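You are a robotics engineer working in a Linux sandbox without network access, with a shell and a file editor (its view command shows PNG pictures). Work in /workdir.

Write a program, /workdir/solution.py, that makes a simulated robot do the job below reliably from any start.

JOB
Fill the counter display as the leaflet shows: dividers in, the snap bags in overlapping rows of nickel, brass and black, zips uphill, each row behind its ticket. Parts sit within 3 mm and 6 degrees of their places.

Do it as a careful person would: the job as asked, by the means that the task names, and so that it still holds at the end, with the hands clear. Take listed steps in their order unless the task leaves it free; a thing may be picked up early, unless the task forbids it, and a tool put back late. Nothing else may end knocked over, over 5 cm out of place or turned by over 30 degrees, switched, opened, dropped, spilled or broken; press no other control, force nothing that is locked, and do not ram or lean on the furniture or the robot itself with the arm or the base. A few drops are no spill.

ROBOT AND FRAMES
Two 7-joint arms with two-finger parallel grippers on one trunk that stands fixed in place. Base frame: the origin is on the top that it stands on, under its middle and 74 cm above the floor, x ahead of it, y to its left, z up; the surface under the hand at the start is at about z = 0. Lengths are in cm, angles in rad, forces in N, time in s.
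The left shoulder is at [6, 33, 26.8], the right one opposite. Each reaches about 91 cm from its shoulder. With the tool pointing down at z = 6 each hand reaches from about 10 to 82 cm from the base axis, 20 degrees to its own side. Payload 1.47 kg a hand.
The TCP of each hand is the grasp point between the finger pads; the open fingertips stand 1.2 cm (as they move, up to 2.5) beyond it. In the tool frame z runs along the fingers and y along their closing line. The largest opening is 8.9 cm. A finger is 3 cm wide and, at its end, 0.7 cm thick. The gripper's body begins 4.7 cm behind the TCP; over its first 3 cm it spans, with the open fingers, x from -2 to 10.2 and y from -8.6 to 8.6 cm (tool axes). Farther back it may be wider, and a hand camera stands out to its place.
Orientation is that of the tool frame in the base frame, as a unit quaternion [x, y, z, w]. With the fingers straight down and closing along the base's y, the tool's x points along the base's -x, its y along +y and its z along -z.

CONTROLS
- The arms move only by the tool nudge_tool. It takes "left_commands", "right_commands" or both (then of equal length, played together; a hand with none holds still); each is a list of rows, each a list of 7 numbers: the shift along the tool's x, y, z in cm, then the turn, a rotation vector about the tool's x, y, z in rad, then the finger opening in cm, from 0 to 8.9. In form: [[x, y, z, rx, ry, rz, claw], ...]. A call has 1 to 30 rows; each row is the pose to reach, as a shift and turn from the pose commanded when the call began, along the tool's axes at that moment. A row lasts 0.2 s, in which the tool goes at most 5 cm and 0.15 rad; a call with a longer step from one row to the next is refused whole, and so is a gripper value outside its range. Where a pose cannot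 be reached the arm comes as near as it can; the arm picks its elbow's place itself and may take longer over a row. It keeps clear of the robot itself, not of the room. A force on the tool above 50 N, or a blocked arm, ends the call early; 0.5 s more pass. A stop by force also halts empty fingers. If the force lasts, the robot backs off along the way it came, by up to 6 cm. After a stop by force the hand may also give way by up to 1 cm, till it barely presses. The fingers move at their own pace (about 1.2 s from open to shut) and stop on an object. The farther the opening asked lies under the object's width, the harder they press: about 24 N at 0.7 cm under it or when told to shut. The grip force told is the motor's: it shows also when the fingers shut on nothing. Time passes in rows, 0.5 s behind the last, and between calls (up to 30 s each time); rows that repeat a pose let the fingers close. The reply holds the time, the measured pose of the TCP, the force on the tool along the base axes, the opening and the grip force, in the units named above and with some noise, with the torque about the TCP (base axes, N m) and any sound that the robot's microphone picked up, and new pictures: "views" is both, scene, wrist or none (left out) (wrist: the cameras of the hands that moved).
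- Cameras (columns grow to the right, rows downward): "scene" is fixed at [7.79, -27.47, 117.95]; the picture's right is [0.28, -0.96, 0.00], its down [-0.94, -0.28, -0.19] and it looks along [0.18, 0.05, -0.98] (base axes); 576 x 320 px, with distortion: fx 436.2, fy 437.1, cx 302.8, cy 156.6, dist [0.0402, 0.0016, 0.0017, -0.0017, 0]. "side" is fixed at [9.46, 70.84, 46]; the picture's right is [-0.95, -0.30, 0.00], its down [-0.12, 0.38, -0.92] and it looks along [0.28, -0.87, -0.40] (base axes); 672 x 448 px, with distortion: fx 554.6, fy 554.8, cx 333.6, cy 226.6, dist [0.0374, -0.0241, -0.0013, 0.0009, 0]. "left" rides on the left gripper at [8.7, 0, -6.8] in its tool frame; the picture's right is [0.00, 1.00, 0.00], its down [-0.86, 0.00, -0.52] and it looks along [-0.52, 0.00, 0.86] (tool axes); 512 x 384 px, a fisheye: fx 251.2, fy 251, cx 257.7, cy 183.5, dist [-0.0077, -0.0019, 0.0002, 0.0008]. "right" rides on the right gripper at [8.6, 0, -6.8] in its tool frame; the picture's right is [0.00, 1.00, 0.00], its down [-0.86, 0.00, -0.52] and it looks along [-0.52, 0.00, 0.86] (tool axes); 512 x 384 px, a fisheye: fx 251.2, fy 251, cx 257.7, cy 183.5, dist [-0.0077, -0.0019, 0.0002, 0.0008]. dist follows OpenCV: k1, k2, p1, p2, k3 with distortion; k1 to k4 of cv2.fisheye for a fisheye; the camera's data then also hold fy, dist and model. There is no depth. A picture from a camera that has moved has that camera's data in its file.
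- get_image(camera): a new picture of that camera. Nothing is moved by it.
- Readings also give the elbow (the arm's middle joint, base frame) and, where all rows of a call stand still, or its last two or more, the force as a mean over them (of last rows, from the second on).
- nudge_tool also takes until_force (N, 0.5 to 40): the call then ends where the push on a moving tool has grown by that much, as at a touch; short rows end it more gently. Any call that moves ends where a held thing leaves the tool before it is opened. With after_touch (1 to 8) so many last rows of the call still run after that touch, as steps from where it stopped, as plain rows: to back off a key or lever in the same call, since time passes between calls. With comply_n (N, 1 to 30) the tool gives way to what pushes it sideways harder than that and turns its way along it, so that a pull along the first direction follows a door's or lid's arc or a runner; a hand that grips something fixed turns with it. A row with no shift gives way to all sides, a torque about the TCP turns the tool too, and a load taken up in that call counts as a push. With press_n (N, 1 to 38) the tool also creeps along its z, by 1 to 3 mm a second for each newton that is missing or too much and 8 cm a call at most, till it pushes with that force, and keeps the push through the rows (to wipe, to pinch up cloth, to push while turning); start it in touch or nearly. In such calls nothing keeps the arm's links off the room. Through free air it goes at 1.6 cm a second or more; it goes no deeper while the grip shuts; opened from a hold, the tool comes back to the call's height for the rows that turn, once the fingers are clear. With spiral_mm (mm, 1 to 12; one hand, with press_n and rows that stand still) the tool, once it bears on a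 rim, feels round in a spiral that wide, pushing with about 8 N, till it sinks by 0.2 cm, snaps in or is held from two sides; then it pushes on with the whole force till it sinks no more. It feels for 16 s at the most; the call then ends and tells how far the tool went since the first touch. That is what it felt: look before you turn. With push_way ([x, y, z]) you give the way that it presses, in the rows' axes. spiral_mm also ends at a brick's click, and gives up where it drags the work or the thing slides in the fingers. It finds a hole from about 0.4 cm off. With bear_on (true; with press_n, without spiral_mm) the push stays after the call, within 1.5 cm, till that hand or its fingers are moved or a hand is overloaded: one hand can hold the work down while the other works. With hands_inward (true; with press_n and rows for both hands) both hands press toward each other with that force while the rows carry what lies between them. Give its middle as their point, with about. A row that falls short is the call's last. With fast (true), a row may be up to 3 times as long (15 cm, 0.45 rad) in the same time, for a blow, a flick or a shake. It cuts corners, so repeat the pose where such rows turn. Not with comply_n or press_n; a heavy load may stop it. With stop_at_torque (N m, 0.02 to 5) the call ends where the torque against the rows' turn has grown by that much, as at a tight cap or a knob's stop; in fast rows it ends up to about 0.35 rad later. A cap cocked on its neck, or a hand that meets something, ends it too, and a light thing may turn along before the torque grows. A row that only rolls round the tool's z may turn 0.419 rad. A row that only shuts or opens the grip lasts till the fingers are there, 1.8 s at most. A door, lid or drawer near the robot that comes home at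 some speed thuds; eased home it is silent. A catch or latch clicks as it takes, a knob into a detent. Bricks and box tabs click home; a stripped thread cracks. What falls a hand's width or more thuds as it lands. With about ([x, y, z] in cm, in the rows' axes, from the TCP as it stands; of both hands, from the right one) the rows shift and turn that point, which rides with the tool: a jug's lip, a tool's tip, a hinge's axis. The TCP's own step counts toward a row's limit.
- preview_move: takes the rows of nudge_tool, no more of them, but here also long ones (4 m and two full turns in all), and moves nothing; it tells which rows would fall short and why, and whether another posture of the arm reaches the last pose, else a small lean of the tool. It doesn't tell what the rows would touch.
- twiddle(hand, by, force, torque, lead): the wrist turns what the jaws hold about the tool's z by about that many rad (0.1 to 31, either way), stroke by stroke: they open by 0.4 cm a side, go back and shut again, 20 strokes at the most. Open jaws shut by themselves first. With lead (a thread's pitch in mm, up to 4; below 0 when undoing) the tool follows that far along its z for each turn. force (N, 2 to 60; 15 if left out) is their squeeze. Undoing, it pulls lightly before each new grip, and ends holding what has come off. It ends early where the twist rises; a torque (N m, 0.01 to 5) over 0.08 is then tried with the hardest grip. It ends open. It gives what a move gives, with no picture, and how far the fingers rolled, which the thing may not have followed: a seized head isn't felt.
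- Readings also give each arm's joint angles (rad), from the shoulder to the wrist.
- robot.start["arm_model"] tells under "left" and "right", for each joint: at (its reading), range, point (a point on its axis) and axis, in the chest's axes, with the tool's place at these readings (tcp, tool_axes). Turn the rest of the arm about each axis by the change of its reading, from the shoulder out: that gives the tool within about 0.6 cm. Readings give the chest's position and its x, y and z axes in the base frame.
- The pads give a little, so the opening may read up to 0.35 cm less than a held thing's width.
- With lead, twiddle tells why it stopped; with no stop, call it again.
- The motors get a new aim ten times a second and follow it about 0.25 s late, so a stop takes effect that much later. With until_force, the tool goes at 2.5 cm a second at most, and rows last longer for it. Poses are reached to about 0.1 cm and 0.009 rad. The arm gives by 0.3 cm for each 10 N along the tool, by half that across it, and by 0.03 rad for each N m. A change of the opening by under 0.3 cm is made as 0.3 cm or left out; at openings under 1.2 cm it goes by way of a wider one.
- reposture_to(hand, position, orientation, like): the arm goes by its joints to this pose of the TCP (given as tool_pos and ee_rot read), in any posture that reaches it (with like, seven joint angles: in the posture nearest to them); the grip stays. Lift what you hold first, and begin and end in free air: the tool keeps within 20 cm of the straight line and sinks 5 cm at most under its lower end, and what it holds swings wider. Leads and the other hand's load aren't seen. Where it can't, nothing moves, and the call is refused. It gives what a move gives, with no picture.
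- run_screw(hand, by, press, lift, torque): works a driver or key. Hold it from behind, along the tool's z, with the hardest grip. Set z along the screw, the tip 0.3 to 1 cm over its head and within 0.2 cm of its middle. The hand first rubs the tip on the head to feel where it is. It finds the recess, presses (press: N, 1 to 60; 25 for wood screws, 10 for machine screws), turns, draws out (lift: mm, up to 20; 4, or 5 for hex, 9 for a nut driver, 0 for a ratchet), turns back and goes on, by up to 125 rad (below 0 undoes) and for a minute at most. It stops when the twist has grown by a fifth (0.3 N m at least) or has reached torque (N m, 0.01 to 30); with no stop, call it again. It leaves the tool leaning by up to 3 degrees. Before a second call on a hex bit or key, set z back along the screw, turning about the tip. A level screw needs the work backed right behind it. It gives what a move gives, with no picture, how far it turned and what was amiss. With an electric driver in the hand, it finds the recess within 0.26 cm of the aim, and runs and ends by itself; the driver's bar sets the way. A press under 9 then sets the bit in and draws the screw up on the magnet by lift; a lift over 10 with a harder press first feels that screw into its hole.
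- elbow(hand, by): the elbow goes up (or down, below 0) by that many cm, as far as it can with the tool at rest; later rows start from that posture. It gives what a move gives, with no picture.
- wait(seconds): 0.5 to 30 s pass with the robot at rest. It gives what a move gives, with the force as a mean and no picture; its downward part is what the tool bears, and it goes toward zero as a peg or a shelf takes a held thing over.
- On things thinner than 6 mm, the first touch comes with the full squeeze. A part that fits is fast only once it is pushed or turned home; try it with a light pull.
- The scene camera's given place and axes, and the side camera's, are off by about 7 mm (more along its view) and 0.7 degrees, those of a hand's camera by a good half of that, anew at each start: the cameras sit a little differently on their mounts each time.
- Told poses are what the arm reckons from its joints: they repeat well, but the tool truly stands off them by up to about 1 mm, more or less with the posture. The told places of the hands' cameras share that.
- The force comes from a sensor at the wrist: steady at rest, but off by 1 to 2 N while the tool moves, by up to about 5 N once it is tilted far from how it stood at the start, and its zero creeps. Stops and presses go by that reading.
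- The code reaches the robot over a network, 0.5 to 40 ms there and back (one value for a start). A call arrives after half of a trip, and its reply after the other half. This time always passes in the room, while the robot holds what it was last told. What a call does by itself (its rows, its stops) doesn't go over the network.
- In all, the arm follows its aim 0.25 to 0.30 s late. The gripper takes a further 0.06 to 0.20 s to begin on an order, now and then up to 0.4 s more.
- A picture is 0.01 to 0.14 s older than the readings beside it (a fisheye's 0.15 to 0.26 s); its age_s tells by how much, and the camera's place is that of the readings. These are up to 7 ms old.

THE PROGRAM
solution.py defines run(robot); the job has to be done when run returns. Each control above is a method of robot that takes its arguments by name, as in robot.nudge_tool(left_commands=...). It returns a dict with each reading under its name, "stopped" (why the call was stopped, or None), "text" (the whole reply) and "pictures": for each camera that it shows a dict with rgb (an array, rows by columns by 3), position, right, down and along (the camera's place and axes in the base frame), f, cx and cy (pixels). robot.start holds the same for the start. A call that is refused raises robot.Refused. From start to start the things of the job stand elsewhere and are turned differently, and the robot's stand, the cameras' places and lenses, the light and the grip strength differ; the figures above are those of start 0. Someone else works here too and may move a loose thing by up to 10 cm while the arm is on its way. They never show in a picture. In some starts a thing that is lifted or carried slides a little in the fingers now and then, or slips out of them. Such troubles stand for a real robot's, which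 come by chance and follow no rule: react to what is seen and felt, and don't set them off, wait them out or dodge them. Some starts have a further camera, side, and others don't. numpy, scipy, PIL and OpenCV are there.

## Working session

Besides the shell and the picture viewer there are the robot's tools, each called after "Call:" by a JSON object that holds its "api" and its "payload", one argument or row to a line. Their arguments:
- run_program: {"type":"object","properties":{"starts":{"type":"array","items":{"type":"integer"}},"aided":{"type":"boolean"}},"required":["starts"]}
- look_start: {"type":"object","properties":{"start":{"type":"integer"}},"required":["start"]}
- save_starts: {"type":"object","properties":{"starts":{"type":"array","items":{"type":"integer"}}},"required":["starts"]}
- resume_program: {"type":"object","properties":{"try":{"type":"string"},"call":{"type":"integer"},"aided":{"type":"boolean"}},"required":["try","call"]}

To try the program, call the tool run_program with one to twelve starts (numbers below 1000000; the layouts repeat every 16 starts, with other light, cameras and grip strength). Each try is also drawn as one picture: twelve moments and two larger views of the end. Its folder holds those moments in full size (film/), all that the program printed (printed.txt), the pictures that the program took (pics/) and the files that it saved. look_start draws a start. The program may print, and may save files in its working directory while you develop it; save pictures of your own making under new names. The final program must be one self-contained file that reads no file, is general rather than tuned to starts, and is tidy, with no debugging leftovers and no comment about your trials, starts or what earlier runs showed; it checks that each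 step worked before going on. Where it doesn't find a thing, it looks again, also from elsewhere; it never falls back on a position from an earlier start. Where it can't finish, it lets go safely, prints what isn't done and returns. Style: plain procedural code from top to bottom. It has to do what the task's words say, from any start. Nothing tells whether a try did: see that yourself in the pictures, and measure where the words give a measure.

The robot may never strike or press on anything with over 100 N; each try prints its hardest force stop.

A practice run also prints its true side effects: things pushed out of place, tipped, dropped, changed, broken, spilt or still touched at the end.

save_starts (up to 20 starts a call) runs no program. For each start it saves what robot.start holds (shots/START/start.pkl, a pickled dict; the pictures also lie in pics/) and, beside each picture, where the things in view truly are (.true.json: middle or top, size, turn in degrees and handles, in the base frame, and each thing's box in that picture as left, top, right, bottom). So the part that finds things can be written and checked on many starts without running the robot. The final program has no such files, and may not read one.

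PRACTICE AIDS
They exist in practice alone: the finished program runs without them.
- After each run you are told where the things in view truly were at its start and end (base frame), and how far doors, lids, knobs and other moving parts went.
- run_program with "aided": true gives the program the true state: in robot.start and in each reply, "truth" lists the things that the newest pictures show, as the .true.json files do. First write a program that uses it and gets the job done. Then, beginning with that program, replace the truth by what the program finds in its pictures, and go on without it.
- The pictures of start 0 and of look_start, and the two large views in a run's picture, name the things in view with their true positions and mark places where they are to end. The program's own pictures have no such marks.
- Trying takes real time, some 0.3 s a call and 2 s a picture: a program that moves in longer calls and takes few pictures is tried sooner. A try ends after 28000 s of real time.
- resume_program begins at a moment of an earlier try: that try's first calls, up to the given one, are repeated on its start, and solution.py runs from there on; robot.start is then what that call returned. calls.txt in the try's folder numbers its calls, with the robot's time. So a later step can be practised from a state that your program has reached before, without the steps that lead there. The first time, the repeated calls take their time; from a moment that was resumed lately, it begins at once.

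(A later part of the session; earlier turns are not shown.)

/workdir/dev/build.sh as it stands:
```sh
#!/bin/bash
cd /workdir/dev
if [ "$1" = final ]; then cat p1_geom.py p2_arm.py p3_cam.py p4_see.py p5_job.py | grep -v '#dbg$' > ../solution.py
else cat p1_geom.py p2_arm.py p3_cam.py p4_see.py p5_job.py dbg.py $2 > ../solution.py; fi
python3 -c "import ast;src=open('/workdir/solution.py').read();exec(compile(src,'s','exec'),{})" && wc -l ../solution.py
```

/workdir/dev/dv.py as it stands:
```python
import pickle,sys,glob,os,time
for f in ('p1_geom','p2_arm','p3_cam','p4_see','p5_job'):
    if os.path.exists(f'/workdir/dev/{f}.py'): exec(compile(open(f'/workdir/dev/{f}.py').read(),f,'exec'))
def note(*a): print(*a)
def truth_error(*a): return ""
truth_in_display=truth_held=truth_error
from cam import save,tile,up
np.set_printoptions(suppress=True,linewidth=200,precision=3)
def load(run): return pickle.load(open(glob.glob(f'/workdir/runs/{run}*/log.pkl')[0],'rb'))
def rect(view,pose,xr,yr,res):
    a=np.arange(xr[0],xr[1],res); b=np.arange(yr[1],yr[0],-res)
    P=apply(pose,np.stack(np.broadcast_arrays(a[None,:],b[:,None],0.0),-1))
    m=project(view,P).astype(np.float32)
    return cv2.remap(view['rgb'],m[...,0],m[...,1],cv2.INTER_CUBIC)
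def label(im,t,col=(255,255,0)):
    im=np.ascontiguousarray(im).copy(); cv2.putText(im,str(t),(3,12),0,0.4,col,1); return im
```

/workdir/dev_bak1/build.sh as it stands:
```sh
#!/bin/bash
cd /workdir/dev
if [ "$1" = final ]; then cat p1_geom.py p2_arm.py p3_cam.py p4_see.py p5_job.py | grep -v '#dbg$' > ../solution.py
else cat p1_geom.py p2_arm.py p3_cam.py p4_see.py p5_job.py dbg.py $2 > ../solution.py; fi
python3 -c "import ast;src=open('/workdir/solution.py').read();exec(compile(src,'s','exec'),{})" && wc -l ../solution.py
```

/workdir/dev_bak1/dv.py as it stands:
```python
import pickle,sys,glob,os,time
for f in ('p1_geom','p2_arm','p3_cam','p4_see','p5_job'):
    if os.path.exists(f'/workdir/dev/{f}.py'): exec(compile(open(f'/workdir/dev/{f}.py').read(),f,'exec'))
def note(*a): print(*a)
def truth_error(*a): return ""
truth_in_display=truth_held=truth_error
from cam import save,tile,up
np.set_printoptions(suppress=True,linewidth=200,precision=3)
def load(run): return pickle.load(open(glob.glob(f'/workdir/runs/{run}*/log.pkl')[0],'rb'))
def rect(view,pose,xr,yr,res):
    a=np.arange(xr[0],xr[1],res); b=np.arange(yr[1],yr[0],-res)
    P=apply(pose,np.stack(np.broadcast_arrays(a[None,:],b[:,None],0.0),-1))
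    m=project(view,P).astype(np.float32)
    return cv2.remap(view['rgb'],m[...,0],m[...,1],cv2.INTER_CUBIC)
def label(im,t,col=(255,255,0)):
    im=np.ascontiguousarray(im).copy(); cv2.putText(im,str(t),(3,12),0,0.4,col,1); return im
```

View /workdir/start0/pics/000_scene.png

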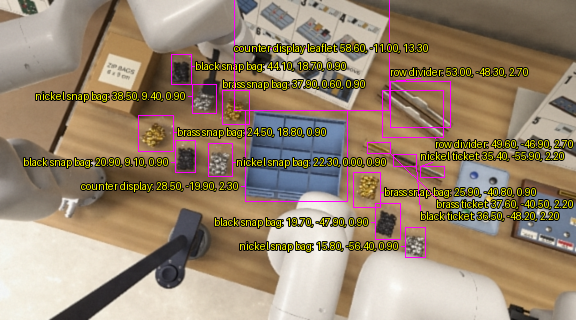

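```bash
cd /workdir; cat v/truth.txt | head -60; cat dev/t9.py; cat dev/fake.py; ls runs
```

```text
--- 0 L [38.98, -3.86, 33.3] [0.0, 1.0, 0.0, 0.0] R [6.82, -73.05, 34.04] [0.0, 1.0, 0.0, 0.0] chest [-0.01, 0.0, 26.8] scene [  7.79 -27.47 117.95] (320, 576, 3) (384, 512, 3) 251.2 fisheye
    black snap bag [19.7, -47.9, 0.9] [5.1, 8.8, 1.7] -93.0 1 [-0.1, 1.8]
    black snap bag [20.9, 9.1, 0.9] [5.1, 8.8, 1.7] -74.0 1 [-0.1, 1.8]
    black snap bag [44.1, 18.7, 0.9] [5.1, 8.8, 1.7] -73.0 1 [-0.1, 1.8]
    black ticket [36.5, -48.2, 2.2] [6.0, 0.2, 3.6] -98.0 0 [0.4, 4.0]
    brass snap bag [24.5, 18.8, 0.9] [5.1, 8.8, 1.7] -117.0 1 [-0.1, 1.8]
    brass snap bag [25.9, -40.8, 0.9] [5.1, 8.8, 1.7] 90.0 1 [-0.1, 1.8]
    brass snap bag [37.9, 0.6, 0.9] [5.1, 8.8, 1.7] -91.0 1 [-0.1, 1.8]
    brass ticket [37.6, -40.5, 2.2] [6.0, 0.2, 3.6] -98.0 0 [0.4, 4.0]
    counter display [28.5, -19.9, 2.3] [25.0, 22.7, 4.6] -80.0 0 [0.0, 4.6]
    counter display leaflet [58.6, -11.0, 13.3] [42.0, 19.3, 26.5] -98.0 0 [0.0, 26.5]
    nickel snap bag [15.8, -56.4, 0.9] [5.1, 8.8, 1.7] -79.0 1 [-0.1, 1.8]
    nickel snap bag [22.3, 0.0, 0.9] [5.1, 8.8, 1.7] -80.0 1 [-0.1, 1.8]
    nickel snap bag [38.5, 9.4, 0.9] [5.1, 8.8, 1.7] -94.0 1 [-0.1, 1.8]
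    nickel ticket [35.4, -55.9, 2.2] [6.0, 0.2, 3.6] -98.0 0 [0.4, 4.0]
    row divider [49.6, -46.9, 2.7] [0.3, 20.0, 4.6] -22.0 0 [0.4, 5.0]
    row divider [53.0, -48.3, 2.7] [0.3, 20.0, 4.6] -22.0 0 [0.4, 5.0]
--- 1 L [46.28, -0.18, 28.92] [0.0, 1.0, 0.0, 0.0] R [36.29, -44.99, 35.17] [0.0, 1.0, 0.0, 0.001] chest [0.01, -0.02, 26.8] scene [-15.91 -33.39 141.37] (320, 576, 3) (384, 512, 3) 251.2 fisheye
    black snap bag [21.9, -47.7, 0.9] [5.1, 8.8, 1.7] -91.0 1 [-0.1, 1.8]
    black snap bag [21.9, 10.2, 0.9] [5.1, 8.8, 1.7] -87.0 1 [-0.1, 1.8]
    black snap bag [36.7, 17.9, 0.9] [5.1, 8.8, 1.7] -17.0 1 [-0.1, 1.8]
    black ticket [33.9, -48.3, 2.2] [6.0, 0.2, 3.6] -84.0 0 [0.4, 4.0]
    brass snap bag [16.8, 17.5, 0.9] [5.1, 8.8, 1.7] -92.0 1 [-0.1, 1.8]
    brass snap bag [22.0, -40.8, 0.9] [5.1, 8.8, 1.7] -88.0 1 [-0.1, 1.8]
    brass snap bag [40.4, 0.0, 0.9] [5.1, 8.8, 1.7] -85.0 1 [-0.1, 1.8]
    brass ticket [33.0, -40.5, 2.2] [6.0, 0.2, 3.6] -84.0 0 [0.4, 4.0]
    counter display [35.8, -19.7, 2.3] [25.0, 22.7, 4.6] 19.0 0 [0.0, 4.6]
    counter display leaflet [66.0, -19.9, 13.3] [42.0, 19.3, 26.5] -86.0 0 [0.0, 26.5]
    nickel snap bag [18.9, -56.4, 0.9] [5.1, 8.8, 1.7] -98.0 1 [-0.1, 1.8]
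    nickel snap bag [19.0, 0.8, 0.9] [5.1, 8.8, 1.7] -96.0 1 [-0.1, 1.8]
    nickel snap bag [37.6, 8.6, 0.9] [5.1, 8.8, 1.7] -88.0 1 [-0.1, 1.8]
    nickel ticket [34.8, -56.0, 2.2] [6.0, 0.2, 3.6] -84.0 0 [0.4, 4.0]
    row divider [45.9, -50.6, 2.7] [0.3, 20.0, 4.6] -3.0 0 [0.4, 5.0]
    row divider [49.5, -50.8, 2.7] [0.3, 20.0, 4.6] -3.0 0 [0.4, 5.0]
--- 2 L [45.88, -6.2, 22.46] [0.0, 1.0, 0.0, 0.0] R [6.83, -73.0, 32.96] [0.0, 1.0, 0.001, 0.0] chest [0.01, -0.01, 26.82] scene [  3.51 -45.28 111.96] (320, 576, 3) (384, 512, 3) 251.2 fisheye
    black snap bag [18.6, 4.6, 0.9] [5.1, 8.8, 1.7] -75.0 1 [-0.1, 1.8]
    black snap bag [22.2, -46.1, 0.9] [5.1, 8.8, 1.7] -125.0 1 [-0.1, 1.8]
    black snap bag [37.9, 16.5, 0.9] [5.1, 8.8, 1.7] -123.0 1 [-0.1, 1.8]
    black ticket [33.4, -45.2, 2.2] [6.0, 0.2, 3.6] -86.0 0 [0.4, 4.0]
    brass snap bag [17.5, 16.5, 0.9] [5.1, 8.8, 1.7] -103.0 1 [-0.1, 1.8]
    brass snap bag [21.2, -36.8, 0.9] [5.1, 8.8, 1.7] -84.0 1 [-0.1, 1.8]
    brass snap bag [34.3, -0.7, 0.9] [5.1, 8.8, 1.7] -91.0 1 [-0.1, 1.8]
    brass ticket [33.0, -37.4, 2.2] [6.0, 0.2, 3.6] -86.0 0 [0.4, 4.0]
    counter display [35.9, -18.2, 2.3] [25.0, 22.7, 4.6] -172.0 0 [0.0, 4.6]
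    counter display leaflet [64.1, -12.3, 13.3] [42.0, 19.3, 26.5] -88.0 0 [0.0, 26.5]
    nickel snap bag [14.7, -9.3, 0.9] [5.1, 8.8, 1.7] -113.0 1 [-0.1, 1.8]
    nickel snap bag [19.9, -57.7, 0.9] [5.1, 8.8, 1.7] -78.0 1 [-0.1, 1.8]
    nickel snap bag [47.1, 6.9, 0.9] [5.1, 8.8, 1.7] -98.0 1 [-0.1, 1.8]
    nickel ticket [33.9, -53.0, 2.2] [6.0, 0.2, 3.6] -86.0 0 [0.4, 4.0]
    row divider [46.1, -48.2, 2.7] [0.3, 20.0, 4.6] 31.0 0 [0.4, 5.0]
    row divider [49.2, -46.4, 2.7] [0.3, 20.0, 4.6] 31.0 0 [0.4, 5.0]
--- 3 L [6.83, 73.07, 30.39] [0.0, 1.0, 0.0, 0.0] R [46.19, 2.88, 29.82] [0.0, 1.0, 0.0, 0.0] chest [0.0, -0.01, 26.78] scene [ 29.06  20.88 151.19] (320, 576, 3) (384, 512, 3) 251.2 fisheye
    black snap bag [15.1, 83.0, 0.9] [5.1, 8.8, 1.7] -94.0 1 [-0.1, 1.8]
    black snap bag [18.0, 26.2, 0.9] [5.1, 8.8, 1.7] -106.0 1 [-0.1, 1.8]
    black snap bag [41.9, 91.4, 0.9] [5.1, 8.8, 1.7] 102.0 1 [-0.1, 1.8]
    black snap cap [33.2, 2.4, 0.9] [2.1, 2.1, 0.9] -90.0 0 [0.4, 1.3]
    black ticket [28.5, 27.0, 2.2] [6.0, 0.2, 3.6] -90.0 0 [0.4, 4.0]
    brass snap bag [11.8, 93.4, 0.9] [5.1, 8.8, 1.7] -132.0 1 [-0.1, 1.8]
    brass snap bag [19.8, 35.7, 0.9] [5.1, 8.8, 1.7] -95.0 1 [-0.1, 1.8]
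    brass snap bag [34.1, 74.3, 0.9] [5.1, 8.8, 1.7] -97.0 1 [-0.1, 1.8]
exec(open('fake.py').read())
def note(*a): pass
for k in map(int,sys.argv[1:]):
    R,st,T=setup(k); t0=time.time(); out=[]
    for h in HANDS: rise(st,h,HIGH)
    jobs=[(divider(),'row divider',None)]*2+[(bag(f,t),f+' snap bag',[(0,bag_spot(f,t))]) for t in (2,1,0) for f in FINISHES]+[(ticket(f),f+' ticket',ticket_spots(f)) for f in ('brass','black','nickel')]
    for part,name,spots in jobs:
        spots=spots or divider_spots(st)
        targets=[(c,chain(s,(part['lead']*Y,np.eye(3)))) for c,s in spots]
        C=[t for t in T if t['name']==name and not t.get('used')]
        if not C: out.append('?'+name); continue
        msg=''
        for t in C:
            src=tp(t)
            if part['kind']=='divider': src=turned(src,np.pi/2)
            if part['kind']=='bag': src=chain(src,(-0.97*Y,np.eye(3)))
            d,p,sl=part['look']
            if not look_any(st,src[0]+Z,d,[yaw_of(src[1])+a+b for a in (0,np.pi) for b in sl],p): msg+='[nolook]'
            plan=choose(st,part,src,targets,part['grips'])
            if plan: break
        if not plan:
            b=st['arms'][st['main']]['base']; t['used']=1
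            canpick=[h for h in HANDS for _,g in part['grips'] if reach_for(st,h,chain(src,g),part['open'],part['camera floor'])]
            out.append('\n   NOPLAN %s r=%.1f az=%.0f yaw=%.0f pickable %s\n'%(name,apart(src[0],b),np.degrees(np.arctan2(*(src[0]-b)[1::-1])),t['yaw'],canpick)); continue
        t['used']=1
        hand,grip,options,target=plan
        set_gap(st,hand,part['open'])
        if not travel(st,hand,shifted(chain(src,grip),HOVER*Z),options): msg+='[NOPICKROUTE]'
        q1=joints_now(st,hand); set_gap(st,hand,part['width'])
        st['load']={**part,'points':apply(invert(grip),part['points']),'least gap':0}
        at=chain(chain(st['display'],target),grip)
        if not travel(st,hand,shifted(at,HOVER*Z),reach_for(st,hand,at,part['release'],0)): msg+='[NOPUTROUTE]'
        q2=joints_now(st,hand); st['load']=None; st['done'].append((part,target))
        out.append('%s%s%.0f%s%s%s'%(part['kind'][0],hand[0],np.degrees(np.arccos(-grip[1][2,2])),'F' if abs(q1[4])>1.7 else '-','F' if abs(q2[4])>1.7 else '-',msg))
    print(k,'%.0fs'%(time.time()-t0),'swings',R.n,'%.0f'%R.t,' '.join(out),flush=True)
exec(open('/workdir/dev/dv.py').read())
import json
def truth_of(k):
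    T=[]
    for f in glob.glob(f'/workdir/shots/{k}/pics/*.true.json'):
        for t in json.load(open(f))['things']:
            if not any(u['name']==t['name'] and u['centre']==t['centre'] for u in T): T.append(t)
    return T
def tp(t): return flat_pose(*t['centre'][:2],np.radians(t['yaw']))
class Fake:
    class Refused(Exception): pass
    def __init__(s,k): s.start=pickle.load(open(f'/workdir/shots/{k}/start.pkl','rb')); s.now=dict(s.start); s.now['stopped']=None; s.n=0; s.t=0
    def put(s,h,q,P):
        s.now=dict(s.now); s.now[h+'_joint angles']=list(q); s.now[h+'_tool_pos']=P[0]; s.now[h+'_ee_rot']=Rotation.from_matrix(P[1]).as_quat(); return s.now
    def reposture_to(s,hand,position,like,orientation):
        s.n+=1; s.t+=1+np.abs(np.array(like)-s.now[hand+'_joint angles']).max()*0.8
        return s.put(hand,like,(np.array(position),Rotation.from_quat(orientation).as_matrix()))
    def nudge_tool(s,left_commands=None,right_commands=None,**k):
        h='left' if left_commands else 'right'; r=(left_commands or right_commands)[-1]
        P=chain(pose_now({'now':s.now},h),(np.array(r[:3]),rotmat(np.array(r[3:6]))))
        q0=np.array(s.now[h+'_joint angles']); q=inverse(s.st['arms'][h],P,q0,4 if abs(q0[4])>1.6 else 2)
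        s.put(h,q0 if q is None else q,P); s.now[h+'_finger_gap']=r[6]; return s.now
    def preview_move(s,**k): return {'text':'ok'}
def setup(k):
    R=Fake(k); st=begin(R); R.st=st; T=truth_of(k)
    D=[t for t in T if t['name']=='counter display'][0]; st['display']=tp(D)
    st['main']=min(HANDS,key=lambda h:apart(D['centre'],st['arms'][h]['base']))
    st['leaflets']=[placed(tp(t),LEAFLET) for t in T if t['name']=='counter display leaflet']
    st['surveyed']=True
    return R,st,T
def snap(st,hand): return {'tool':st['aim'][hand]}
002_start3
003_start0
004_start8
005_start8
006_start8
007_start19
007_start24
008_start19
009_start0
010_start13
011_start9
012_start1
012_start4
012_start9
013_start1
```

```bash
cd /workdir; dev/build.sh dev
```

```text
1295 ../solution.py
```

Call:
{"api": "run_program", "payload": {
  "starts": [1],
  "aided": true
}}

```text
start 1: the program ran to its end; ended at 698 s after 478 calls; force stops 0; side effects: none; picture: runs/014_start1/film.png
truly, at the start (base frame, cm): counter display middle [35.8, -19.7, 2.3], turned 19.0 degrees; nickel snap bag middle [19.0, 0.8, 0.9], turned -96.0 degrees; nickel snap bag middle [37.6, 8.6, 0.9], turned -88.0 degrees; nickel snap bag middle [18.9, -56.4, 0.9], turned -98.0 degrees; brass snap bag middle [16.8, 17.5, 0.9], turned -92.0 degrees; brass snap bag middle [40.4, 0.0, 0.9], turned -85.0 degrees; brass snap bag middle [22.0, -40.8, 0.9], turned -88.0 degrees; black snap bag middle [21.9, 10.2, 0.9], turned -87.0 degrees; black snap bag middle [36.7, 17.9, 0.9], turned -17.0 degrees; black snap bag middle [21.9, -47.7, 0.9], turned -91.0 degrees; row divider middle [45.9, -50.6, 2.7], turned -3.0 degrees; row divider middle [49.5, -50.8, 2.7], turned -3.0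 degrees; nickel ticket middle [34.8, -56.0, 2.2], turned -84.0 degrees; brass ticket middle [33.0, -40.5, 2.2], turned -84.0 degrees; black ticket middle [33.9, -48.3, 2.2], turned -84.0 degrees; counter display leaflet middle [66.0, -19.9, 13.3], turned -86.0 degrees
truly, at the end (base frame, cm): counter display middle [35.8, -19.6, 2.3], turned 19.0 degrees; nickel snap bag middle [27.8, -21.7, 3.2], turned 19.0 degrees; nickel snap bag middle [25.8, -16.2, 3.2], turned 19.0 degrees; nickel snap bag middle [29.7, -27.1, 3.2], turned 19.0 degrees; brass snap bag middle [37.4, -24.4, 3.2], turned 19.0 degrees; brass snap bag middle [35.5, -19.0, 3.2], turned 19.0 degrees; brass snap bag middle [33.7, -13.4, 3.2], turned 19.0 degrees; black snap bag middle [41.3, -10.8, 3.2], turned 19.0 degrees; black snap bag middle [43.3, -16.2, 3.2], turned 19.0 degrees; black snap bag middle [45.1, -21.8, 3.2], turned 19.0 degrees; row divider middle [39.4, -17.5, 2.9], turned 19.0 degrees; row divider middle [31.6, -20.2, 2.9], turned 19.0 degrees; nickel ticket middle [33.0, -56.0, 2.2], turned -91.0 degrees; brass ticket middle [39.2, -29.6, 2.4], turned 19.0 degrees; black ticket middle [33.3, -48.2, 2.2], turned -92.0 degrees; sample board middle [33.0, -95.0, 1.8], turned -90.0 degrees
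Not finished: no black ticket can be found and reached
real 1154 s, 122 pictures, 12 done
```

```bash
cd /workdir; cut -c1-190 runs/014_start1/notes.txt | grep -v 'display 0\.\|display 1\.' | head -150
```

```text
[2|14] leaflet 0.93 [ 65.70 -19.88   0.00] -87.0
[2|14] leaflet 0.63 [ 55.90 -89.88   0.00] -90.0
[6|25] calibrated right 4 [ 0.14  0.07  0.39 -0.01 -0.01 -0.01] [ 35.76 -19.57   0.00] 19.247966510201593
[6|25] guesses divider ['1.01 (46,-51)', '0.99 (49,-51)', '0.59 (45,-58)', '0.55 (48,-59)', '0.50 (46,-54)']
[7|29]   plate 1.13 1.00 16 [ 45.98 -50.56   0.02] err [ 0.04 -0.08] -0.4
[7|29] divider at [ 45.98 -50.56   0.00] plan ('right', array([ 0.00,  0.00, -1.00]), array([-0.41,  0.02,  0.00,  2.31, -0.00,  0.81, -1.92]))
[8|33]   plate 1.14 1.00 16 [ 45.95 -50.55   0.02] err [ 0.05 -0.04] -0.4
[8|39]   gripped 0.29 17.2 [0.2, 0.0, -0.1]
[9|43]   held 1.00 21 [0.03 0.00 0.00] [-0.00  0.00 -0.22] 0.29 TRUE [-0.05 -0.02  0.00] tilt 0
[10|44]   held 1.00 21 [ 0.03  0.00 -0.03] [-0.00  0.00 -0.22] 0.29 TRUE [-0.12  0.01 -0.02] tilt 0
[10|51]   lower short 0.13 [-0.5, -0.4, 0.6]
[11|54]   misfit 1.00 [ 0.04 -0.04  0.01] [-0.00  0.03 -0.15] TRUE [4.12 0.89 2.90] yaw -0 tilt 0
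[11|54] guesses divider ['0.97 (49,-51)', '0.56 (48,-59)', '0.45 (45,-63)', '0.45 (49,-63)', '0.43 (35,-63)']
[12|58]   plate 0.73 1.00 9 [ 49.57 -50.76  -0.00] err [ 0.04 -0.07] -0.3
[12|58] divider at [ 49.57 -50.76   0.00] plan ('right', array([ 0.00,  0.00, -1.00]), array([-0.39,  0.13,  0.00,  2.18, -0.00,  0.83,  1.24]))
[13|64]   plate 1.15 1.00 16 [ 49.57 -50.84   0.01] err [-0.03 -0.07] -0.6
[13|71]   gripped 0.29 17.4 [-0.2, -0.3, 0.0]
[14|74]   held 1.00 21 [ 0.01 -0.01  0.00] [ 0.00  0.01 -0.23] 0.29 TRUE [ 0.05 -0.03  0.08] tilt 0
[15|76]   held 1.00 21 [ 0.01 -0.01  0.00] [ 0.00  0.01 -0.23] 0.29 TRUE [-0.01  0.07  0.02] tilt 0
[15|82]   lower short 0.81 [0.0, -0.9, -0.2]
[15|83]   lower short 0.63 [-0.4, -0.5, -0.3]
[16|86]   misfit 1.00 [-0.03 -0.04  0.04] [ 0.07 -0.10  0.13] TRUE [-4.13  0.90  2.90] yaw -0 tilt 0
[16|86] guesses nickel bag ['0.94 (37,9)', '0.93 (18,1)', '0.88 (18,-56)', '0.74 (34,33)', '0.60 (21,10)']
[17|89]   pile 0.61 [36.68  8.66  0.00] err [-0.09 -0.92] -2.0
[17|89]   flap nan 0.027 shine 0.99
[18|90]   pile 0.69 [36.83  8.61  0.00] err [-0.03 -0.77] -1.0
[18|90]   flap 0.008 0.029 shine 0.99
[18|90] nickel bag at [36.83  8.61  0.00] plan ('right', array([ 0.00, -0.19, -0.98]), array([0.87, 0.40, 0.00, 1.87, 0.17, 1.00, 0.75]))
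[18|93]   route 2 [0.87 0.40 0.00 1.87 0.17 1.00 0.75]
[19|96]   pile 0.64 [36.73  8.61  0.00] err [-0.04 -0.87] -2.0
[19|102]   gripped 4.8 12.8 [0.0, -0.2, 1.4]
[20|104]   held 0.43 -0.15 4.75 TRUE [ 0.02 -0.23 -0.10] tilt 1
[21|113]   lower short 0.23 [-0.2, -0.3, -0.4]
[22|116]   misfit 0.55 [-0.05  0.00  0.00] [-0.00 -0.00 -4.00] TRUE [-8.32  6.51  3.20] yaw -0 tilt 22
[22|116] guesses brass bag ['0.86 (21,-41)', '0.86 (39,-0)', '0.79 (16,18)', '0.56 (30,26)', '0.48 (35,26)']
[22|116]   route 2 [ 0.05 -0.56  0.00  2.93 -0.33  1.13  2.61]
[23|123]   pile 0.62 [ 21.10 -40.71   0.00] err [-0.12 -0.90] 1.0
[23|123]   flap 0.012 0.063 shine 0.79
[23|123] brass bag at [ 21.10 -40.71   0.00] plan ('right', array([ 0.00, -0.19, -0.98]), array([-1.96, -0.71,  1.25,  2.67, -2.50, -0.98,  1.81]))
[23|124]   route 2 [ 1.20 -0.55 -1.25  2.67  2.50 -0.98 -2.70]
[24|133]   pile 0.48 [ 21.05 -40.71   0.00] err [-0.12 -0.95] 2.0
[24|139]   gripped 4.75 18.4 [-0.3, -0.5, 0.7]
[25|142]   held 0.17 0.20 4.75 TRUE [ 0.04 -0.10  0.00] tilt 1
[25|143] REFUSED reposture_to it found no way there; nothing moved [ 1.18 -0.66 -1.17  2.66  2.48 -1.10 -2.63] [ 0.50 -0.31  0.00  2.69  0.29  0.75 -1.62] [ 33.95 -14.33  12.44]
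[25|143] REFUSED reposture_to it found no way there; nothing moved [ 1.18 -0.66 -1.17  2.66  2.48 -1.10 -2.63] [ 0.84 -0.48 -0.58  2.68  1.38 -0.18 -2.13] [ 50.79 -30.74  23.87]
[25|144] REFUSED reposture_to it found no way there; nothing moved [ 1.01 -0.57 -0.88  2.67  1.93 -0.65 -2.38] [ 0.84 -0.48 -0.58  2.68  1.38 -0.18 -2.13] [ 50.79 -30.74  23.87]
[25|146] REFUSED reposture_to it found no way there; nothing moved [ 0.84 -0.49 -0.60  2.69  1.30 -0.18 -2.06] [ 0.50 -0.31  0.00  2.69  0.29  0.75 -1.62] [ 33.95 -14.33  12.44]
[26|154]   lower short 0.22 [-0.2, -0.4, -0.4]
[27|157]   misfit 0.49 [-0.05  0.70  0.00] [-0.00 -0.00 -1.00] TRUE [0.05 6.55 3.20] yaw -0 tilt 22
[27|157] guesses black bag ['0.90 (21,10)', '0.84 (37,17)', '0.84 (21,-47)', '0.63 (18,1)', '0.58 (18,-56)']
[28|159]   pile 0.66 [20.91 10.16  0.00] err [-0.01 -0.99] -2.0
[28|159]   flap -0.003 0.070 shine 0.44
[28|159] black bag at [20.91 10.16  0.00] plan ('right', array([ 0.00, -0.19, -0.98]), array([1.16, 0.19, 0.00, 2.18, 0.23, 0.86, 0.99]))
[28|161]   route 2 [1.16 0.19 0.00 2.18 0.23 0.86 0.99]
[29|165]   pile 0.55 [20.72 10.06  0.00] err [ 0.08 -1.19] -1.0
[29|172]   gripped 4.75 18.2 [-0.4, -0.6, 0.8]
[30|174]   held 0.40 -0.30 4.75 TRUE [ 0.08 -0.12  0.00] tilt 1
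[31|184]   lower short 0.03 [0.1, -0.9, 0.9]
[32|187]   misfit 0.57 [0.05 0.05 0.00] [ 0.00 -0.00 -1.00] TRUE [8.08 6.51 3.20] yaw -0 tilt 22
[32|187] guesses nickel bag ['0.93 (18,1)', '0.88 (18,-56)', '0.74 (34,33)', '0.55 (37,17)', '0.54 (26,-74)']
[33|189]   pile 0.66 [18.10  0.88  0.00] err [ 0.01 -0.91] 0.0
[33|189]   flap 0.001 0.060 shine 1.15
[33|189] nickel bag at [18.10  0.88  0.00] plan ('right', array([ 0.00, -0.19, -0.98]), array([ 1.13, -0.11,  0.00,  2.55,  0.26,  0.78,  1.05]))
[33|191]   route 2 [ 1.13 -0.11  0.00  2.55  0.26  0.78  1.05]
[34|196]   pile 0.53 [17.94  0.85  0.00] err [ 0.06 -1.06] -3.0
[34|203]   gripped 4.75 18.4 [-0.4, -0.8, 0.7]
[35|205]   held 0.53 0.05 4.99 TRUE [ 0.04 -0.08 -0.10] tilt 1
[37|217]   misfit 0.53 [0.10 0.05 0.00] [-0.00  0.00 -1.00] TRUE [-8.24  0.66  3.20] yaw -0 tilt 22
[37|217] guesses brass bag ['0.86 (39,0)', '0.79 (16,17)', '0.55 (30,26)', '0.49 (34,26)', '0.47 (42,27)']
[38|220]   pile 0.71 [39.47 -0.02  0.00] err [-0.06 -0.93] 4.0
[38|220]   flap -0.016 0.031 shine 0.93
[38|220] brass bag at [39.47 -0.02  0.00] plan ('right', array([ 0.00, -0.19, -0.98]), array([0.73, 0.29, 0.00, 2.03, 0.12, 0.99, 0.50]))
[38|222]   route 2 [0.73 0.29 0.00 2.03 0.12 0.99 0.50]
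[39|227]   pile 0.63 [39.46  0.03  0.00] err [-0.11 -0.93] 1.0
[39|233]   gripped 4.88 18.8 [-0.9, -1.2, 3.2]
[40|236]   held 0.31 0.25 4.88 TRUE [ 0.07 -0.06 -0.10] tilt 1
[41|244]   lower short 0.59 [-0.1, -0.8, -0.2]
[41|245]   lower short 0.54 [-0.4, -0.4, 0.1]
[42|248]   misfit 0.48 [-0.20  0.70  0.00] [-0.00 -0.00 -4.00] TRUE [-0.09  0.67  3.20] yaw -0 tilt 22
[42|248] guesses black bag ['0.85 (37,17)', '0.84 (21,-47)', '0.58 (18,-56)', '0.43 (34,33)']
[43|251]   pile 0.68 [36.44 16.87  0.00] err [ 0.05 -1.06] 1.0
[43|251]   flap -0.003 0.043 shine 0.40
[43|251] black bag at [36.44 16.87  0.00] plan ('right', array([ 0.00, -0.19, -0.98]), array([ 1.04,  0.67,  0.00,  1.42, -0.05,  1.23, -0.23]))
[43|253]   route 2 [ 1.04  0.67  0.00  1.42 -0.05  1.23 -0.23]
[44|256]   pile 0.65 [36.43 17.03  0.00] err [-0.00 -0.91] -0.0
[44|263]   gripped 4.75 18.0 [-0.4, -0.8, 0.7]
[45|265]   held 0.42 -0.20 4.75 TRUE [ 0.02  0.06 -0.10] tilt 1
[46|274]   lower short -0.03 [-0.4, -0.9, 0.1]
[47|276]   misfit 0.51 [ 0.20 -0.05  0.00] [-0.00 -0.00  3.00] TRUE [8.20 0.75 3.20] yaw -0 tilt 22
[47|276] guesses nickel bag ['0.88 (18,-56)', '0.73 (34,33)', '0.54 (26,-74)', '0.53 (21,-47)', '0.52 (34,37)']
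[48|280]   pile 0.75 [ 17.91 -56.26   0.00] err [-0.00 -1.00] -1.0
[48|280]   flap 0.004 0.018 shine 0.80
[48|280] nickel bag at [ 17.91 -56.26   0.00] plan ('right', array([ 0.00, -0.19, -0.98]), array([-0.99, -0.41,  0.00,  2.81, -0.18,  0.87, -0.70]))
[48|282]   route 2 [-0.99 -0.41  0.00  2.81 -0.18  0.87 -0.70]
[49|285]   pile 0.62 [ 18.01 -56.28   0.00] err [ 0.00 -0.90] -0.0
[49|292]   gripped 4.75 18.4 [-0.5, -0.6, 0.7]
[50|294]   held 0.45 0.15 4.75 TRUE [-0.00 -0.10 -0.10] tilt 1
[52|305]   misfit 0.55 [ 0.10 -0.00  0.00] [ 0.00  0.00 -1.00] TRUE [-8.23 -5.07  3.20] yaw -0 tilt 22
[52|305] guesses brass bag ['0.79 (16,17)', '0.55 (30,26)', '0.49 (34,26)', '0.47 (42,27)', '0.44 (39,26)']
[53|308]   pile 0.57 [15.96 17.47  0.00] err [ 0.06 -0.83] 1.0
[53|308]   flap -0.011 0.123 shine 1.02
[53|308] brass bag at [15.96 17.47  0.00] plan ('right', array([ 0.00, -0.19, -0.98]), array([1.30, 0.34, 0.00, 1.98, 0.24, 0.89, 1.16]))
[53|309]   route 2 [1.30 0.34 0.00 1.98 0.24 0.89 1.16]
[53|309] REFUSED reposture_to it found no way there; nothing moved [ 1.10  0.46  0.06  1.82  0.44  1.09 -2.23] [ 1.36  0.35 -0.13  1.79  0.32  0.90  0.72] [20.95 23.62 17.61]
[53|312] REFUSED reposture_to it found no way there; nothing moved [ 1.26  0.40 -0.07  1.81  0.39  1.00 -0.76] [ 1.36  0.35 -0.13  1.79  0.32  0.90  0.72] [20.95 23.62 17.61]
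[53|313] REFUSED reposture_to it found no way there; nothing moved [ 1.31  0.38 -0.10  1.79  0.36  0.96 -0.02] [ 1.36  0.35 -0.13  1.79  0.32  0.90  0.72] [20.95 23.62 17.61]
[53|313] REFUSED reposture_to it found no way there; nothing moved [ 1.31  0.38 -0.10  1.79  0.36  0.96 -0.02] [ 1.34  0.36 -0.12  1.79  0.34  0.93  0.35] [20.91 22.84 16.43]
[53|313]   route 2 [ 0.85  1.05  0.97  1.17  2.50 -1.27 -1.43]
[53|316] REFUSED reposture_to it found no way there; nothing moved [ 0.69  0.51  0.46  1.42  1.24  0.12 -0.42] [ 0.85  1.05  0.97  1.17  2.50 -1.27 -1.43] [16.40 17.46 10.29]
[53|318] REFUSED reposture_to it found no way there; nothing moved [ 0.75  0.79  0.75  1.31  1.81 -0.59 -0.89] [ 0.85  1.05  0.97  1.17  2.50 -1.27 -1.43] [16.40 17.46 10.29]
[53|318] REFUSED reposture_to it found no way there; nothing moved [ 0.75  0.79  0.75  1.31  1.81 -0.59 -0.89] [ 0.80  0.92  0.86  1.24  2.16 -0.93 -1.16] [30.37 24.57 12.65]
[53|321] REFUSED reposture_to it found no way there; nothing moved [ 0.67  1.07  1.19  1.28  1.83 -1.09 -1.03] [ 0.85  1.05  0.97  1.17  2.50 -1.27 -1.43] [16.40 17.46 10.29]
[53|321] REFUSED reposture_to it found no way there; nothing moved [ 0.67  1.07  1.19  1.28  1.83 -1.09 -1.03] [ 0.76  1.06  1.08  1.23  2.17 -1.18 -1.23] [23.60 20.60 10.22]
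[53|321]   route 2 [1.30 0.34 0.00 1.98 0.24 0.89 1.16]
[54|326]   pile 0.30 [16.12 17.62  0.00] err [-0.09 -0.69] 3.0
[54|326] SETBACK the brass bag is no longer where it was
[54|326]   route 2 [ 1.21  0.20  0.00  2.26  0.75  0.62 -1.75]
[55|331]   pile 0.50 [15.81 17.67  0.00] err [-0.14 -0.99] 5.0
[55|331]   flap -0.010 0.094 shine 0.90
[55|331] brass bag at [15.81 17.67  0.00] plan ('right', array([ 0.00, -0.19, -0.98]), array([1.31, 0.35, 0.00, 1.96, 0.23, 0.91, 1.11]))
[55|331]   route 2 [1.31 0.35 0.00 1.96 0.23 0.91 1.11]
[56|336]   pile 0.27 [16.07 17.63  0.00] err [-0.11 -0.74] 2.0
[56|336] SETBACK the brass bag is no longer where it was
[56|336]   route 2 [ 1.20  0.22  0.00  2.22  0.72  0.67 -1.79]
[57|342]   pile 0.54 [15.91 17.52  0.00] err [ 0.01 -0.89] 1.0
[57|342]   flap -0.008 0.122 shine 0.99
[57|342] brass bag at [15.91 17.52  0.00] plan ('right', array([ 0.00, -0.19, -0.98]), array([1.30, 0.34, 0.00, 1.98, 0.24, 0.89, 1.16]))
[57|342]   route 2 [1.30 0.34 0.00 1.98 0.24 0.89 1.16]
[58|347]   pile 0.31 [16.16 17.52  0.00] err [ 0.01 -0.64] 1.0
[58|354]   gripped 4.75 18.6 [-0.4, -1.9, 3.1]
[59|356]   held 0.16 0.30 4.75 TRUE [ 0.00 -0.11 -0.20] tilt 3
[60|366]   lower short 0.31 [-0.4, -1.3, -0.2]
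[61|369]   misfit 0.52 [-0.15  0.65  0.00] [-0.00 -0.00  1.00] TRUE [-0.05 -5.06  3.20] yaw 0 tilt 22
[61|369] guesses black bag ['0.84 (21,-47)', '0.45 (34,33)']
[62|373]   pile 0.72 [ 20.97 -47.74   0.00] err [ 0.06 -0.93] 0.0
[62|373]   flap -0.003 0.048 shine 0.38
[62|373] black bag at [ 20.97 -47.74   0.00] plan ('right', array([ 0.00, -0.19, -0.98]), array([-0.66, -0.62,  0.00,  2.95, -0.14,  0.97, -0.55]))
[62|375]   route 2 [-0.66 -0.62  0.00  2.95 -0.14  0.97 -0.55]
[63|378]   pile 0.61 [ 20.72 -47.74   0.00] err [ 0.06 -1.18] -1.0
[63|385]   gripped 4.75 18.8 [-0.7, -0.9, 0.7]
[64|388]   held 0.30 0.70 4.75 TRUE [ 0.04  0.03 -0.40] tilt 4
[65|396]   lower short 0.38 [-0.6, -1.1, 0.0]
[65|397]   lower short 0.29 [-0.9, -1.1, 1.0]
[66|400]   misfit 0.53 [-0.15 -0.05  0.00] [-0.00 -0.00 -4.00] TRUE [ 8.07 -5.12  3.20] yaw -0 tilt 23
[66|400] guesses brass ticket ['0.70 (33,-41)', '0.64 (44,26)', '0.51 (30,26)', '0.47 (37,-79)', '0.46 (34,-79)']
[67|403]   plate 1.00 1.00 6 [ 33.15 -40.38   0.00] err [-0.10  0.16] 1.0
[67|403] brass ticket at [ 33.15 -40.38   0.00] plan ('right', array([ 0.00,  0.00, -1.00]), array([-0.26, -0.52,  0.00,  2.83, -0.00,  0.83,  1.18]))
[68|408]   plate 0.91 0.67 4 [ 33.19 -40.98   0.00] err [0.50 0.14] 0.4
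[68|414]   gripped 0.2 16.1 [-0.6, -1.4, 0.2]
[69|418]   held 1.00 3 [-0.44 -0.00  0.00] [-0.01 -0.00 -0.03] 0.2 TRUE [-0.53  0.03 -0.00] tilt 0
```

View /workdir/runs/014_start1/film.png

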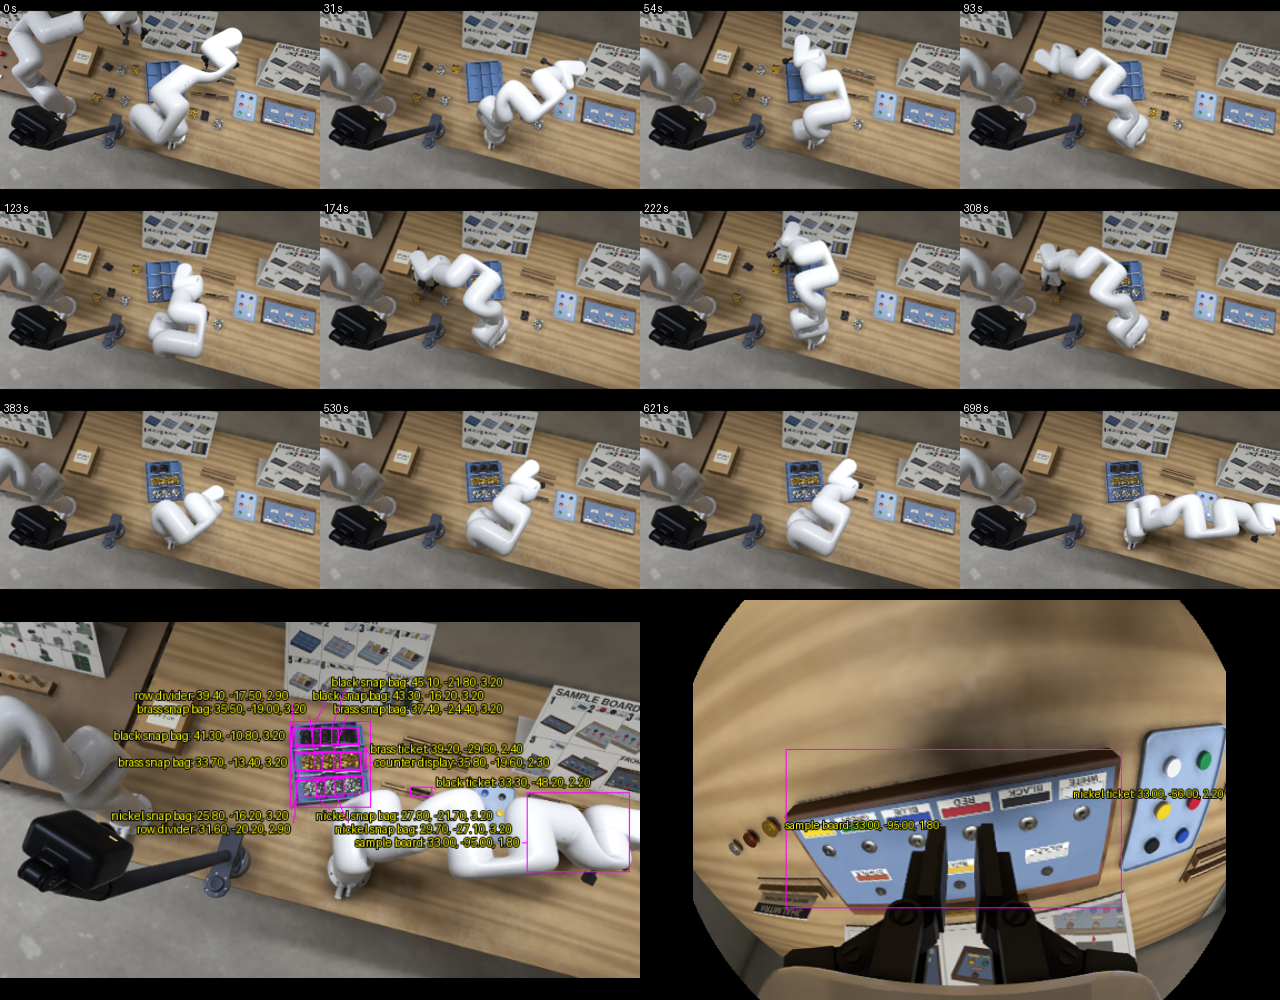

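```bash
cd /workdir; cut -c1-190 runs/014_start1/notes.txt | grep -v 'display 0\.\|display 1\.' | sed -n '150,330p'
```

```text
[69|418]   held 1.00 3 [-0.44 -0.00  0.00] [-0.01 -0.00 -0.03] 0.2 TRUE [-0.53  0.03 -0.00] tilt 0
[70|420]   held 1.00 3 [-0.41  0.01  0.00] [ 0.02 -0.00  0.08] 0.2 TRUE [-0.59 -0.08 -0.03] tilt 0
[70|420] SETBACK the display is out of sight
[70|428]   lower short 1.03 [-0.4, -1.2, 0.0]
[71|434]   plate 0.88 1.00 3 [ 33.25 -40.69   0.00] err [0.21 0.13] -0.1
[71|434] brass ticket at [ 33.25 -40.69   0.00] plan ('right', array([ 0.00,  0.00, -1.00]), array([-0.27, -0.51,  0.00,  2.83, -0.00,  0.82,  1.19]))
[72|438]   plate 0.92 0.67 4 [ 33.28 -41.19  -0.00] err [0.71 0.11] -0.6
[72|444]   gripped 0.2 15.9 [-0.6, -1.1, 0.1]
[73|448]   held 1.00 4 [-0.07 -0.01  0.00] [ 0.01 -0.00 -0.06] 0.2 TRUE [-0.75  0.02 -0.03] tilt 0
[74|450]   held 1.00 4 [-0.23 -0.04  0.00] [ 0.01 -0.00 -0.31] 0.2 TRUE [-0.79 -0.05  0.11] tilt 0
[74|454]   lower short 1.15 [-0.5, -1.0, 0.7]
[74|454]   lower short 1.10 [-0.6, -1.0, 0.2]
[74|454]   insert failed (0, 0)
[75|456]   held 1.00 4 [-0.02 -0.01  0.00] [ 0.02 -0.00 -0.04] 0.2 TRUE [-0.82 -0.08  0.11] tilt 1
[75|456] SETBACK the display is out of sight
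[76|470]   plate 0.83 1.00 3 [ 33.39 -40.70  -0.00] err [0.21 0.07] -0.7
[76|470] brass ticket at [ 33.39 -40.70   0.00] plan ('right', array([ 0.00,  0.00, -1.00]), array([-0.27, -0.50,  0.00,  2.82, -0.00,  0.82,  1.22]))
[77|473]   plate 0.84 0.33 2 [ 33.25 -41.02  -0.00] err [ 0.51 -0.09] 4.9
[77|473] SETBACK the brass ticket is no longer where it was
[78|476]   plate 0.89 1.00 4 [ 33.48 -40.82  -0.00] err [0.33 0.15] -1.0
[78|476] brass ticket at [ 33.48 -40.82   0.00] plan ('right', array([ 0.00,  0.00, -1.00]), array([-0.28, -0.50,  0.00,  2.82, -0.00,  0.82,  1.22]))
[79|478]   plate 0.87 0.67 4 [ 33.44 -41.22   0.00] err [0.73 0.08] -1.3
[79|484]   gripped 0.2 16.5 [-0.7, -1.1, 0.3]
[80|489]   held 1.00 4 [ 0.01 -0.02 -0.15] [ 0.00  0.00 -0.14] 0.2 TRUE [-0.82 -0.08  0.01] tilt 1
[81|490]   held 0.00 0 [-0.38 -0.04  0.00] [-0.05 -0.00 -0.29] 0.2 TRUE [-0.88 -0.02  0.00] tilt 0
[81|490] SETBACK the brass ticket doesn't sit straight in the fingers
[81|498]   lower short 1.04 [-0.7, -1.2, 0.3]
[82|505]   plate 0.63 0.00 0 [46.56 25.44  0.00] err [-65.06  16.58] -22.0
[82|505]   plate 0.53 0.00 0 [42.40 25.57  0.00] err [-65.41  12.44] -54.0
[82|505]   plate 0.42 0.00 0 [38.40 25.58  0.00] err [-65.63   8.45] -52.0
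[83|507]   plate 0.61 0.00 0 [30.47 24.43  0.00] err [-64.90   0.47] 67.0
[83|507]   plate 0.45 0.00 0 [37.44 25.90  0.00] err [-65.99   7.50] 54.0
[83|507]   plate 0.45 0.00 0 [39.94 25.88  0.00] err [-65.85  10.00] 54.0
[84|510] sweep (0, 0) ['0.89 (33,-40)', '0.56 (34,-43)']
[85|513]   plate 0.95 1.00 4 [ 33.34 -40.90   0.00] err [ 0.50 -0.09] 1.2
[85|513] brass ticket at [ 33.34 -40.90   0.00] plan ('right', array([ 0.00,  0.00, -1.00]), array([-0.28, -0.50,  0.00,  2.82, -0.00,  0.82,  1.22]))
[86|517]   plate 0.74 0.67 4 [ 33.61 -41.88   0.00] err [1.49 0.13] -2.0
[86|523]   gripped 0.2 16.6 [-0.3, -0.9, 0.5]
[87|527]   held 0.00 0 [0.00 0.00 0.00] [0.00 0.00 0.00] 0.2 TRUE [-1.61  0.05  0.05] tilt 0
[87|527] SETBACK the brass ticket doesn't sit straight in the fingers
[87|534]   lower short 1.09 [-0.5, -1.0, 0.8]
[87|536]   lower short 0.00 [-0.7, -1.1, 0.4]
[88|540]   plate 0.92 1.00 3 [ 33.55 -40.45   0.00] err [0.05 0.05] -1.2
[88|540] brass ticket at [ 33.55 -40.45   0.00] plan ('right', array([ 0.00,  0.00, -1.00]), array([-0.26, -0.50,  0.00,  2.82, -0.00,  0.82,  1.31]))
[89|544]   plate 0.97 0.83 5 [ 33.41 -41.05  -0.00] err [ 0.65 -0.10] -0.4
[89|550]   gripped 0.2 16.0 [-0.8, -1.0, 0.2]
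[90|555]   held 0.75 3 [ 0.02 -0.04 -0.29] [-0.02  0.00 -0.28] 0.2 TRUE [-0.66  0.03 -0.05] tilt 0
[91|556]   held 0.75 3 [-0.01 -0.02  0.00] [-0.04  0.00 -0.14] 0.2 TRUE [-0.73  0.02 -0.03] tilt 0
[91|560]   lower short 1.13 [-0.6, -0.8, 0.9]
[91|561]   lower short 1.11 [-0.8, -0.9, 0.8]
[91|561]   insert failed (0, 0)
[92|562]   held 1.00 4 [-0.25 -0.01  0.00] [ 0.01 -0.00 -0.10] 0.2 TRUE [-0.69 -0.03  0.03] tilt 1
[92|562] SETBACK the display is out of sight
[93|576]   plate 0.84 1.00 3 [ 33.51 -40.55   0.00] err [0.16 0.11] -1.2
[93|576] brass ticket at [ 33.51 -40.55   0.00] plan ('right', array([ 0.00,  0.00, -1.00]), array([-0.27, -0.50,  0.00,  2.82, -0.00,  0.82,  1.31]))
[94|579]   plate 0.91 0.67 4 [ 33.56 -41.15   0.00] err [0.76 0.15] -1.8
[94|585]   gripped 0.2 16.0 [-0.7, -1.2, 0.3]
[95|590]   held 1.00 4 [ 0.01 -0.01 -0.19] [ 0.03 -0.00 -0.07] 0.2 TRUE [-0.78  0.01 -0.07] tilt 0
[96|592]   held 0.75 3 [-0.01 -0.05  0.00] [-0.04  0.00 -0.33] 0.2 TRUE [-0.83 -0.05 -0.01] tilt 0
[96|595]   lower short 1.16 [-0.6, -0.9, 0.8]
[96|596]   lower short 1.14 [-0.6, -0.8, 0.8]
[96|596]   insert failed (0, 0)
[97|598]   held 1.00 4 [ 0.01 -0.04 -0.21] [-0.01  0.00 -0.30] 0.2 TRUE [-0.77  0.06  0.03] tilt 1
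[97|601]   lower short 1.13 [-0.9, -1.0, 1.1]
[97|602]   lower short 1.13 [-0.6, -1.0, 1.0]
[97|602]   insert failed (0, 0)
[98|604]   held 0.75 3 [-0.01 -0.03  0.00] [-0.02  0.00 -0.20] 0.2 TRUE [-0.84 -0.02 -0.00] tilt 1
[98|604] SETBACK the display is out of sight
[98|612]   lower short 1.07 [-0.6, -1.2, 0.1]
[99|618]   plate 0.87 1.00 3 [ 33.73 -40.75   0.00] err [0.35 0.13] -1.3
[99|618] brass ticket at [ 33.73 -40.75   0.00] plan ('right', array([ 0.00,  0.00, -1.00]), array([-0.27, -0.49,  0.00,  2.81, -0.00,  0.82,  1.34]))
[100|621]   plate 0.93 0.83 5 [ 33.51 -40.38   0.00] err [-0.02 -0.09] -1.1
[100|627]   gripped 0.2 15.6 [-0.4, -1.0, 0.5]
[101|632]   held 1.00 4 [ 0.00 -0.00 -0.06] [ 0.02 -0.00 -0.00] 0.2 TRUE [-0.02  0.01 -0.00] tilt 0
[102|634]   held 1.00 4 [ 0.00 -0.04 -0.13] [-0.00  0.00 -0.28] 0.2 TRUE [-0.06  0.06  0.12] tilt 0
[103|640]   misfit 1.00 [ 0.01  0.02 -0.01] [-0.01  0.00  0.06] TRUE [ -0.07 -10.56   2.40] yaw -0 tilt 0
[103|640] guesses black ticket ['0.51 (35,-56)']
[105|645]   plate 0.61 0.00 0 [ 33.11 -56.28   0.00] err [8.09 0.09] 13.0
[106|648] sweep (0, 0) []
[107|651] sweep (4, 28) []
[108|655] sweep (4, -28) ['0.64 (33,-56)']
[110|660] sweep (-14, 36) []
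[111|664] sweep (-14, -36) ['0.42 (33,-56)']
[113|669] sweep (18, -34) []
[114|672] sweep (18, 30) []
[115|675] sweep (-16, 0) []
[116|679] sweep (0, 52) ['0.59 (54,43)', '0.44 (24,43)']
[117|685]   route 2 [1.26 0.84 0.00 1.24 0.28 0.79 2.35]
[118|688]   route 2 [-0.74  0.35  0.00  1.55 -0.30  1.59  2.45]
[119|692] sweep (0, -52) ['0.62 (33,-56)', '0.45 (26,-93)', '0.43 (26,-97)']
[121|698]   plate 0.66 0.00 0 [ 30.49 -98.00   0.00] err [49.86 -1.07] 66.0
[121|698]   plate 0.49 0.00 0 [ 34.13 -94.59   0.00] err [46.34  2.45] 74.0
```

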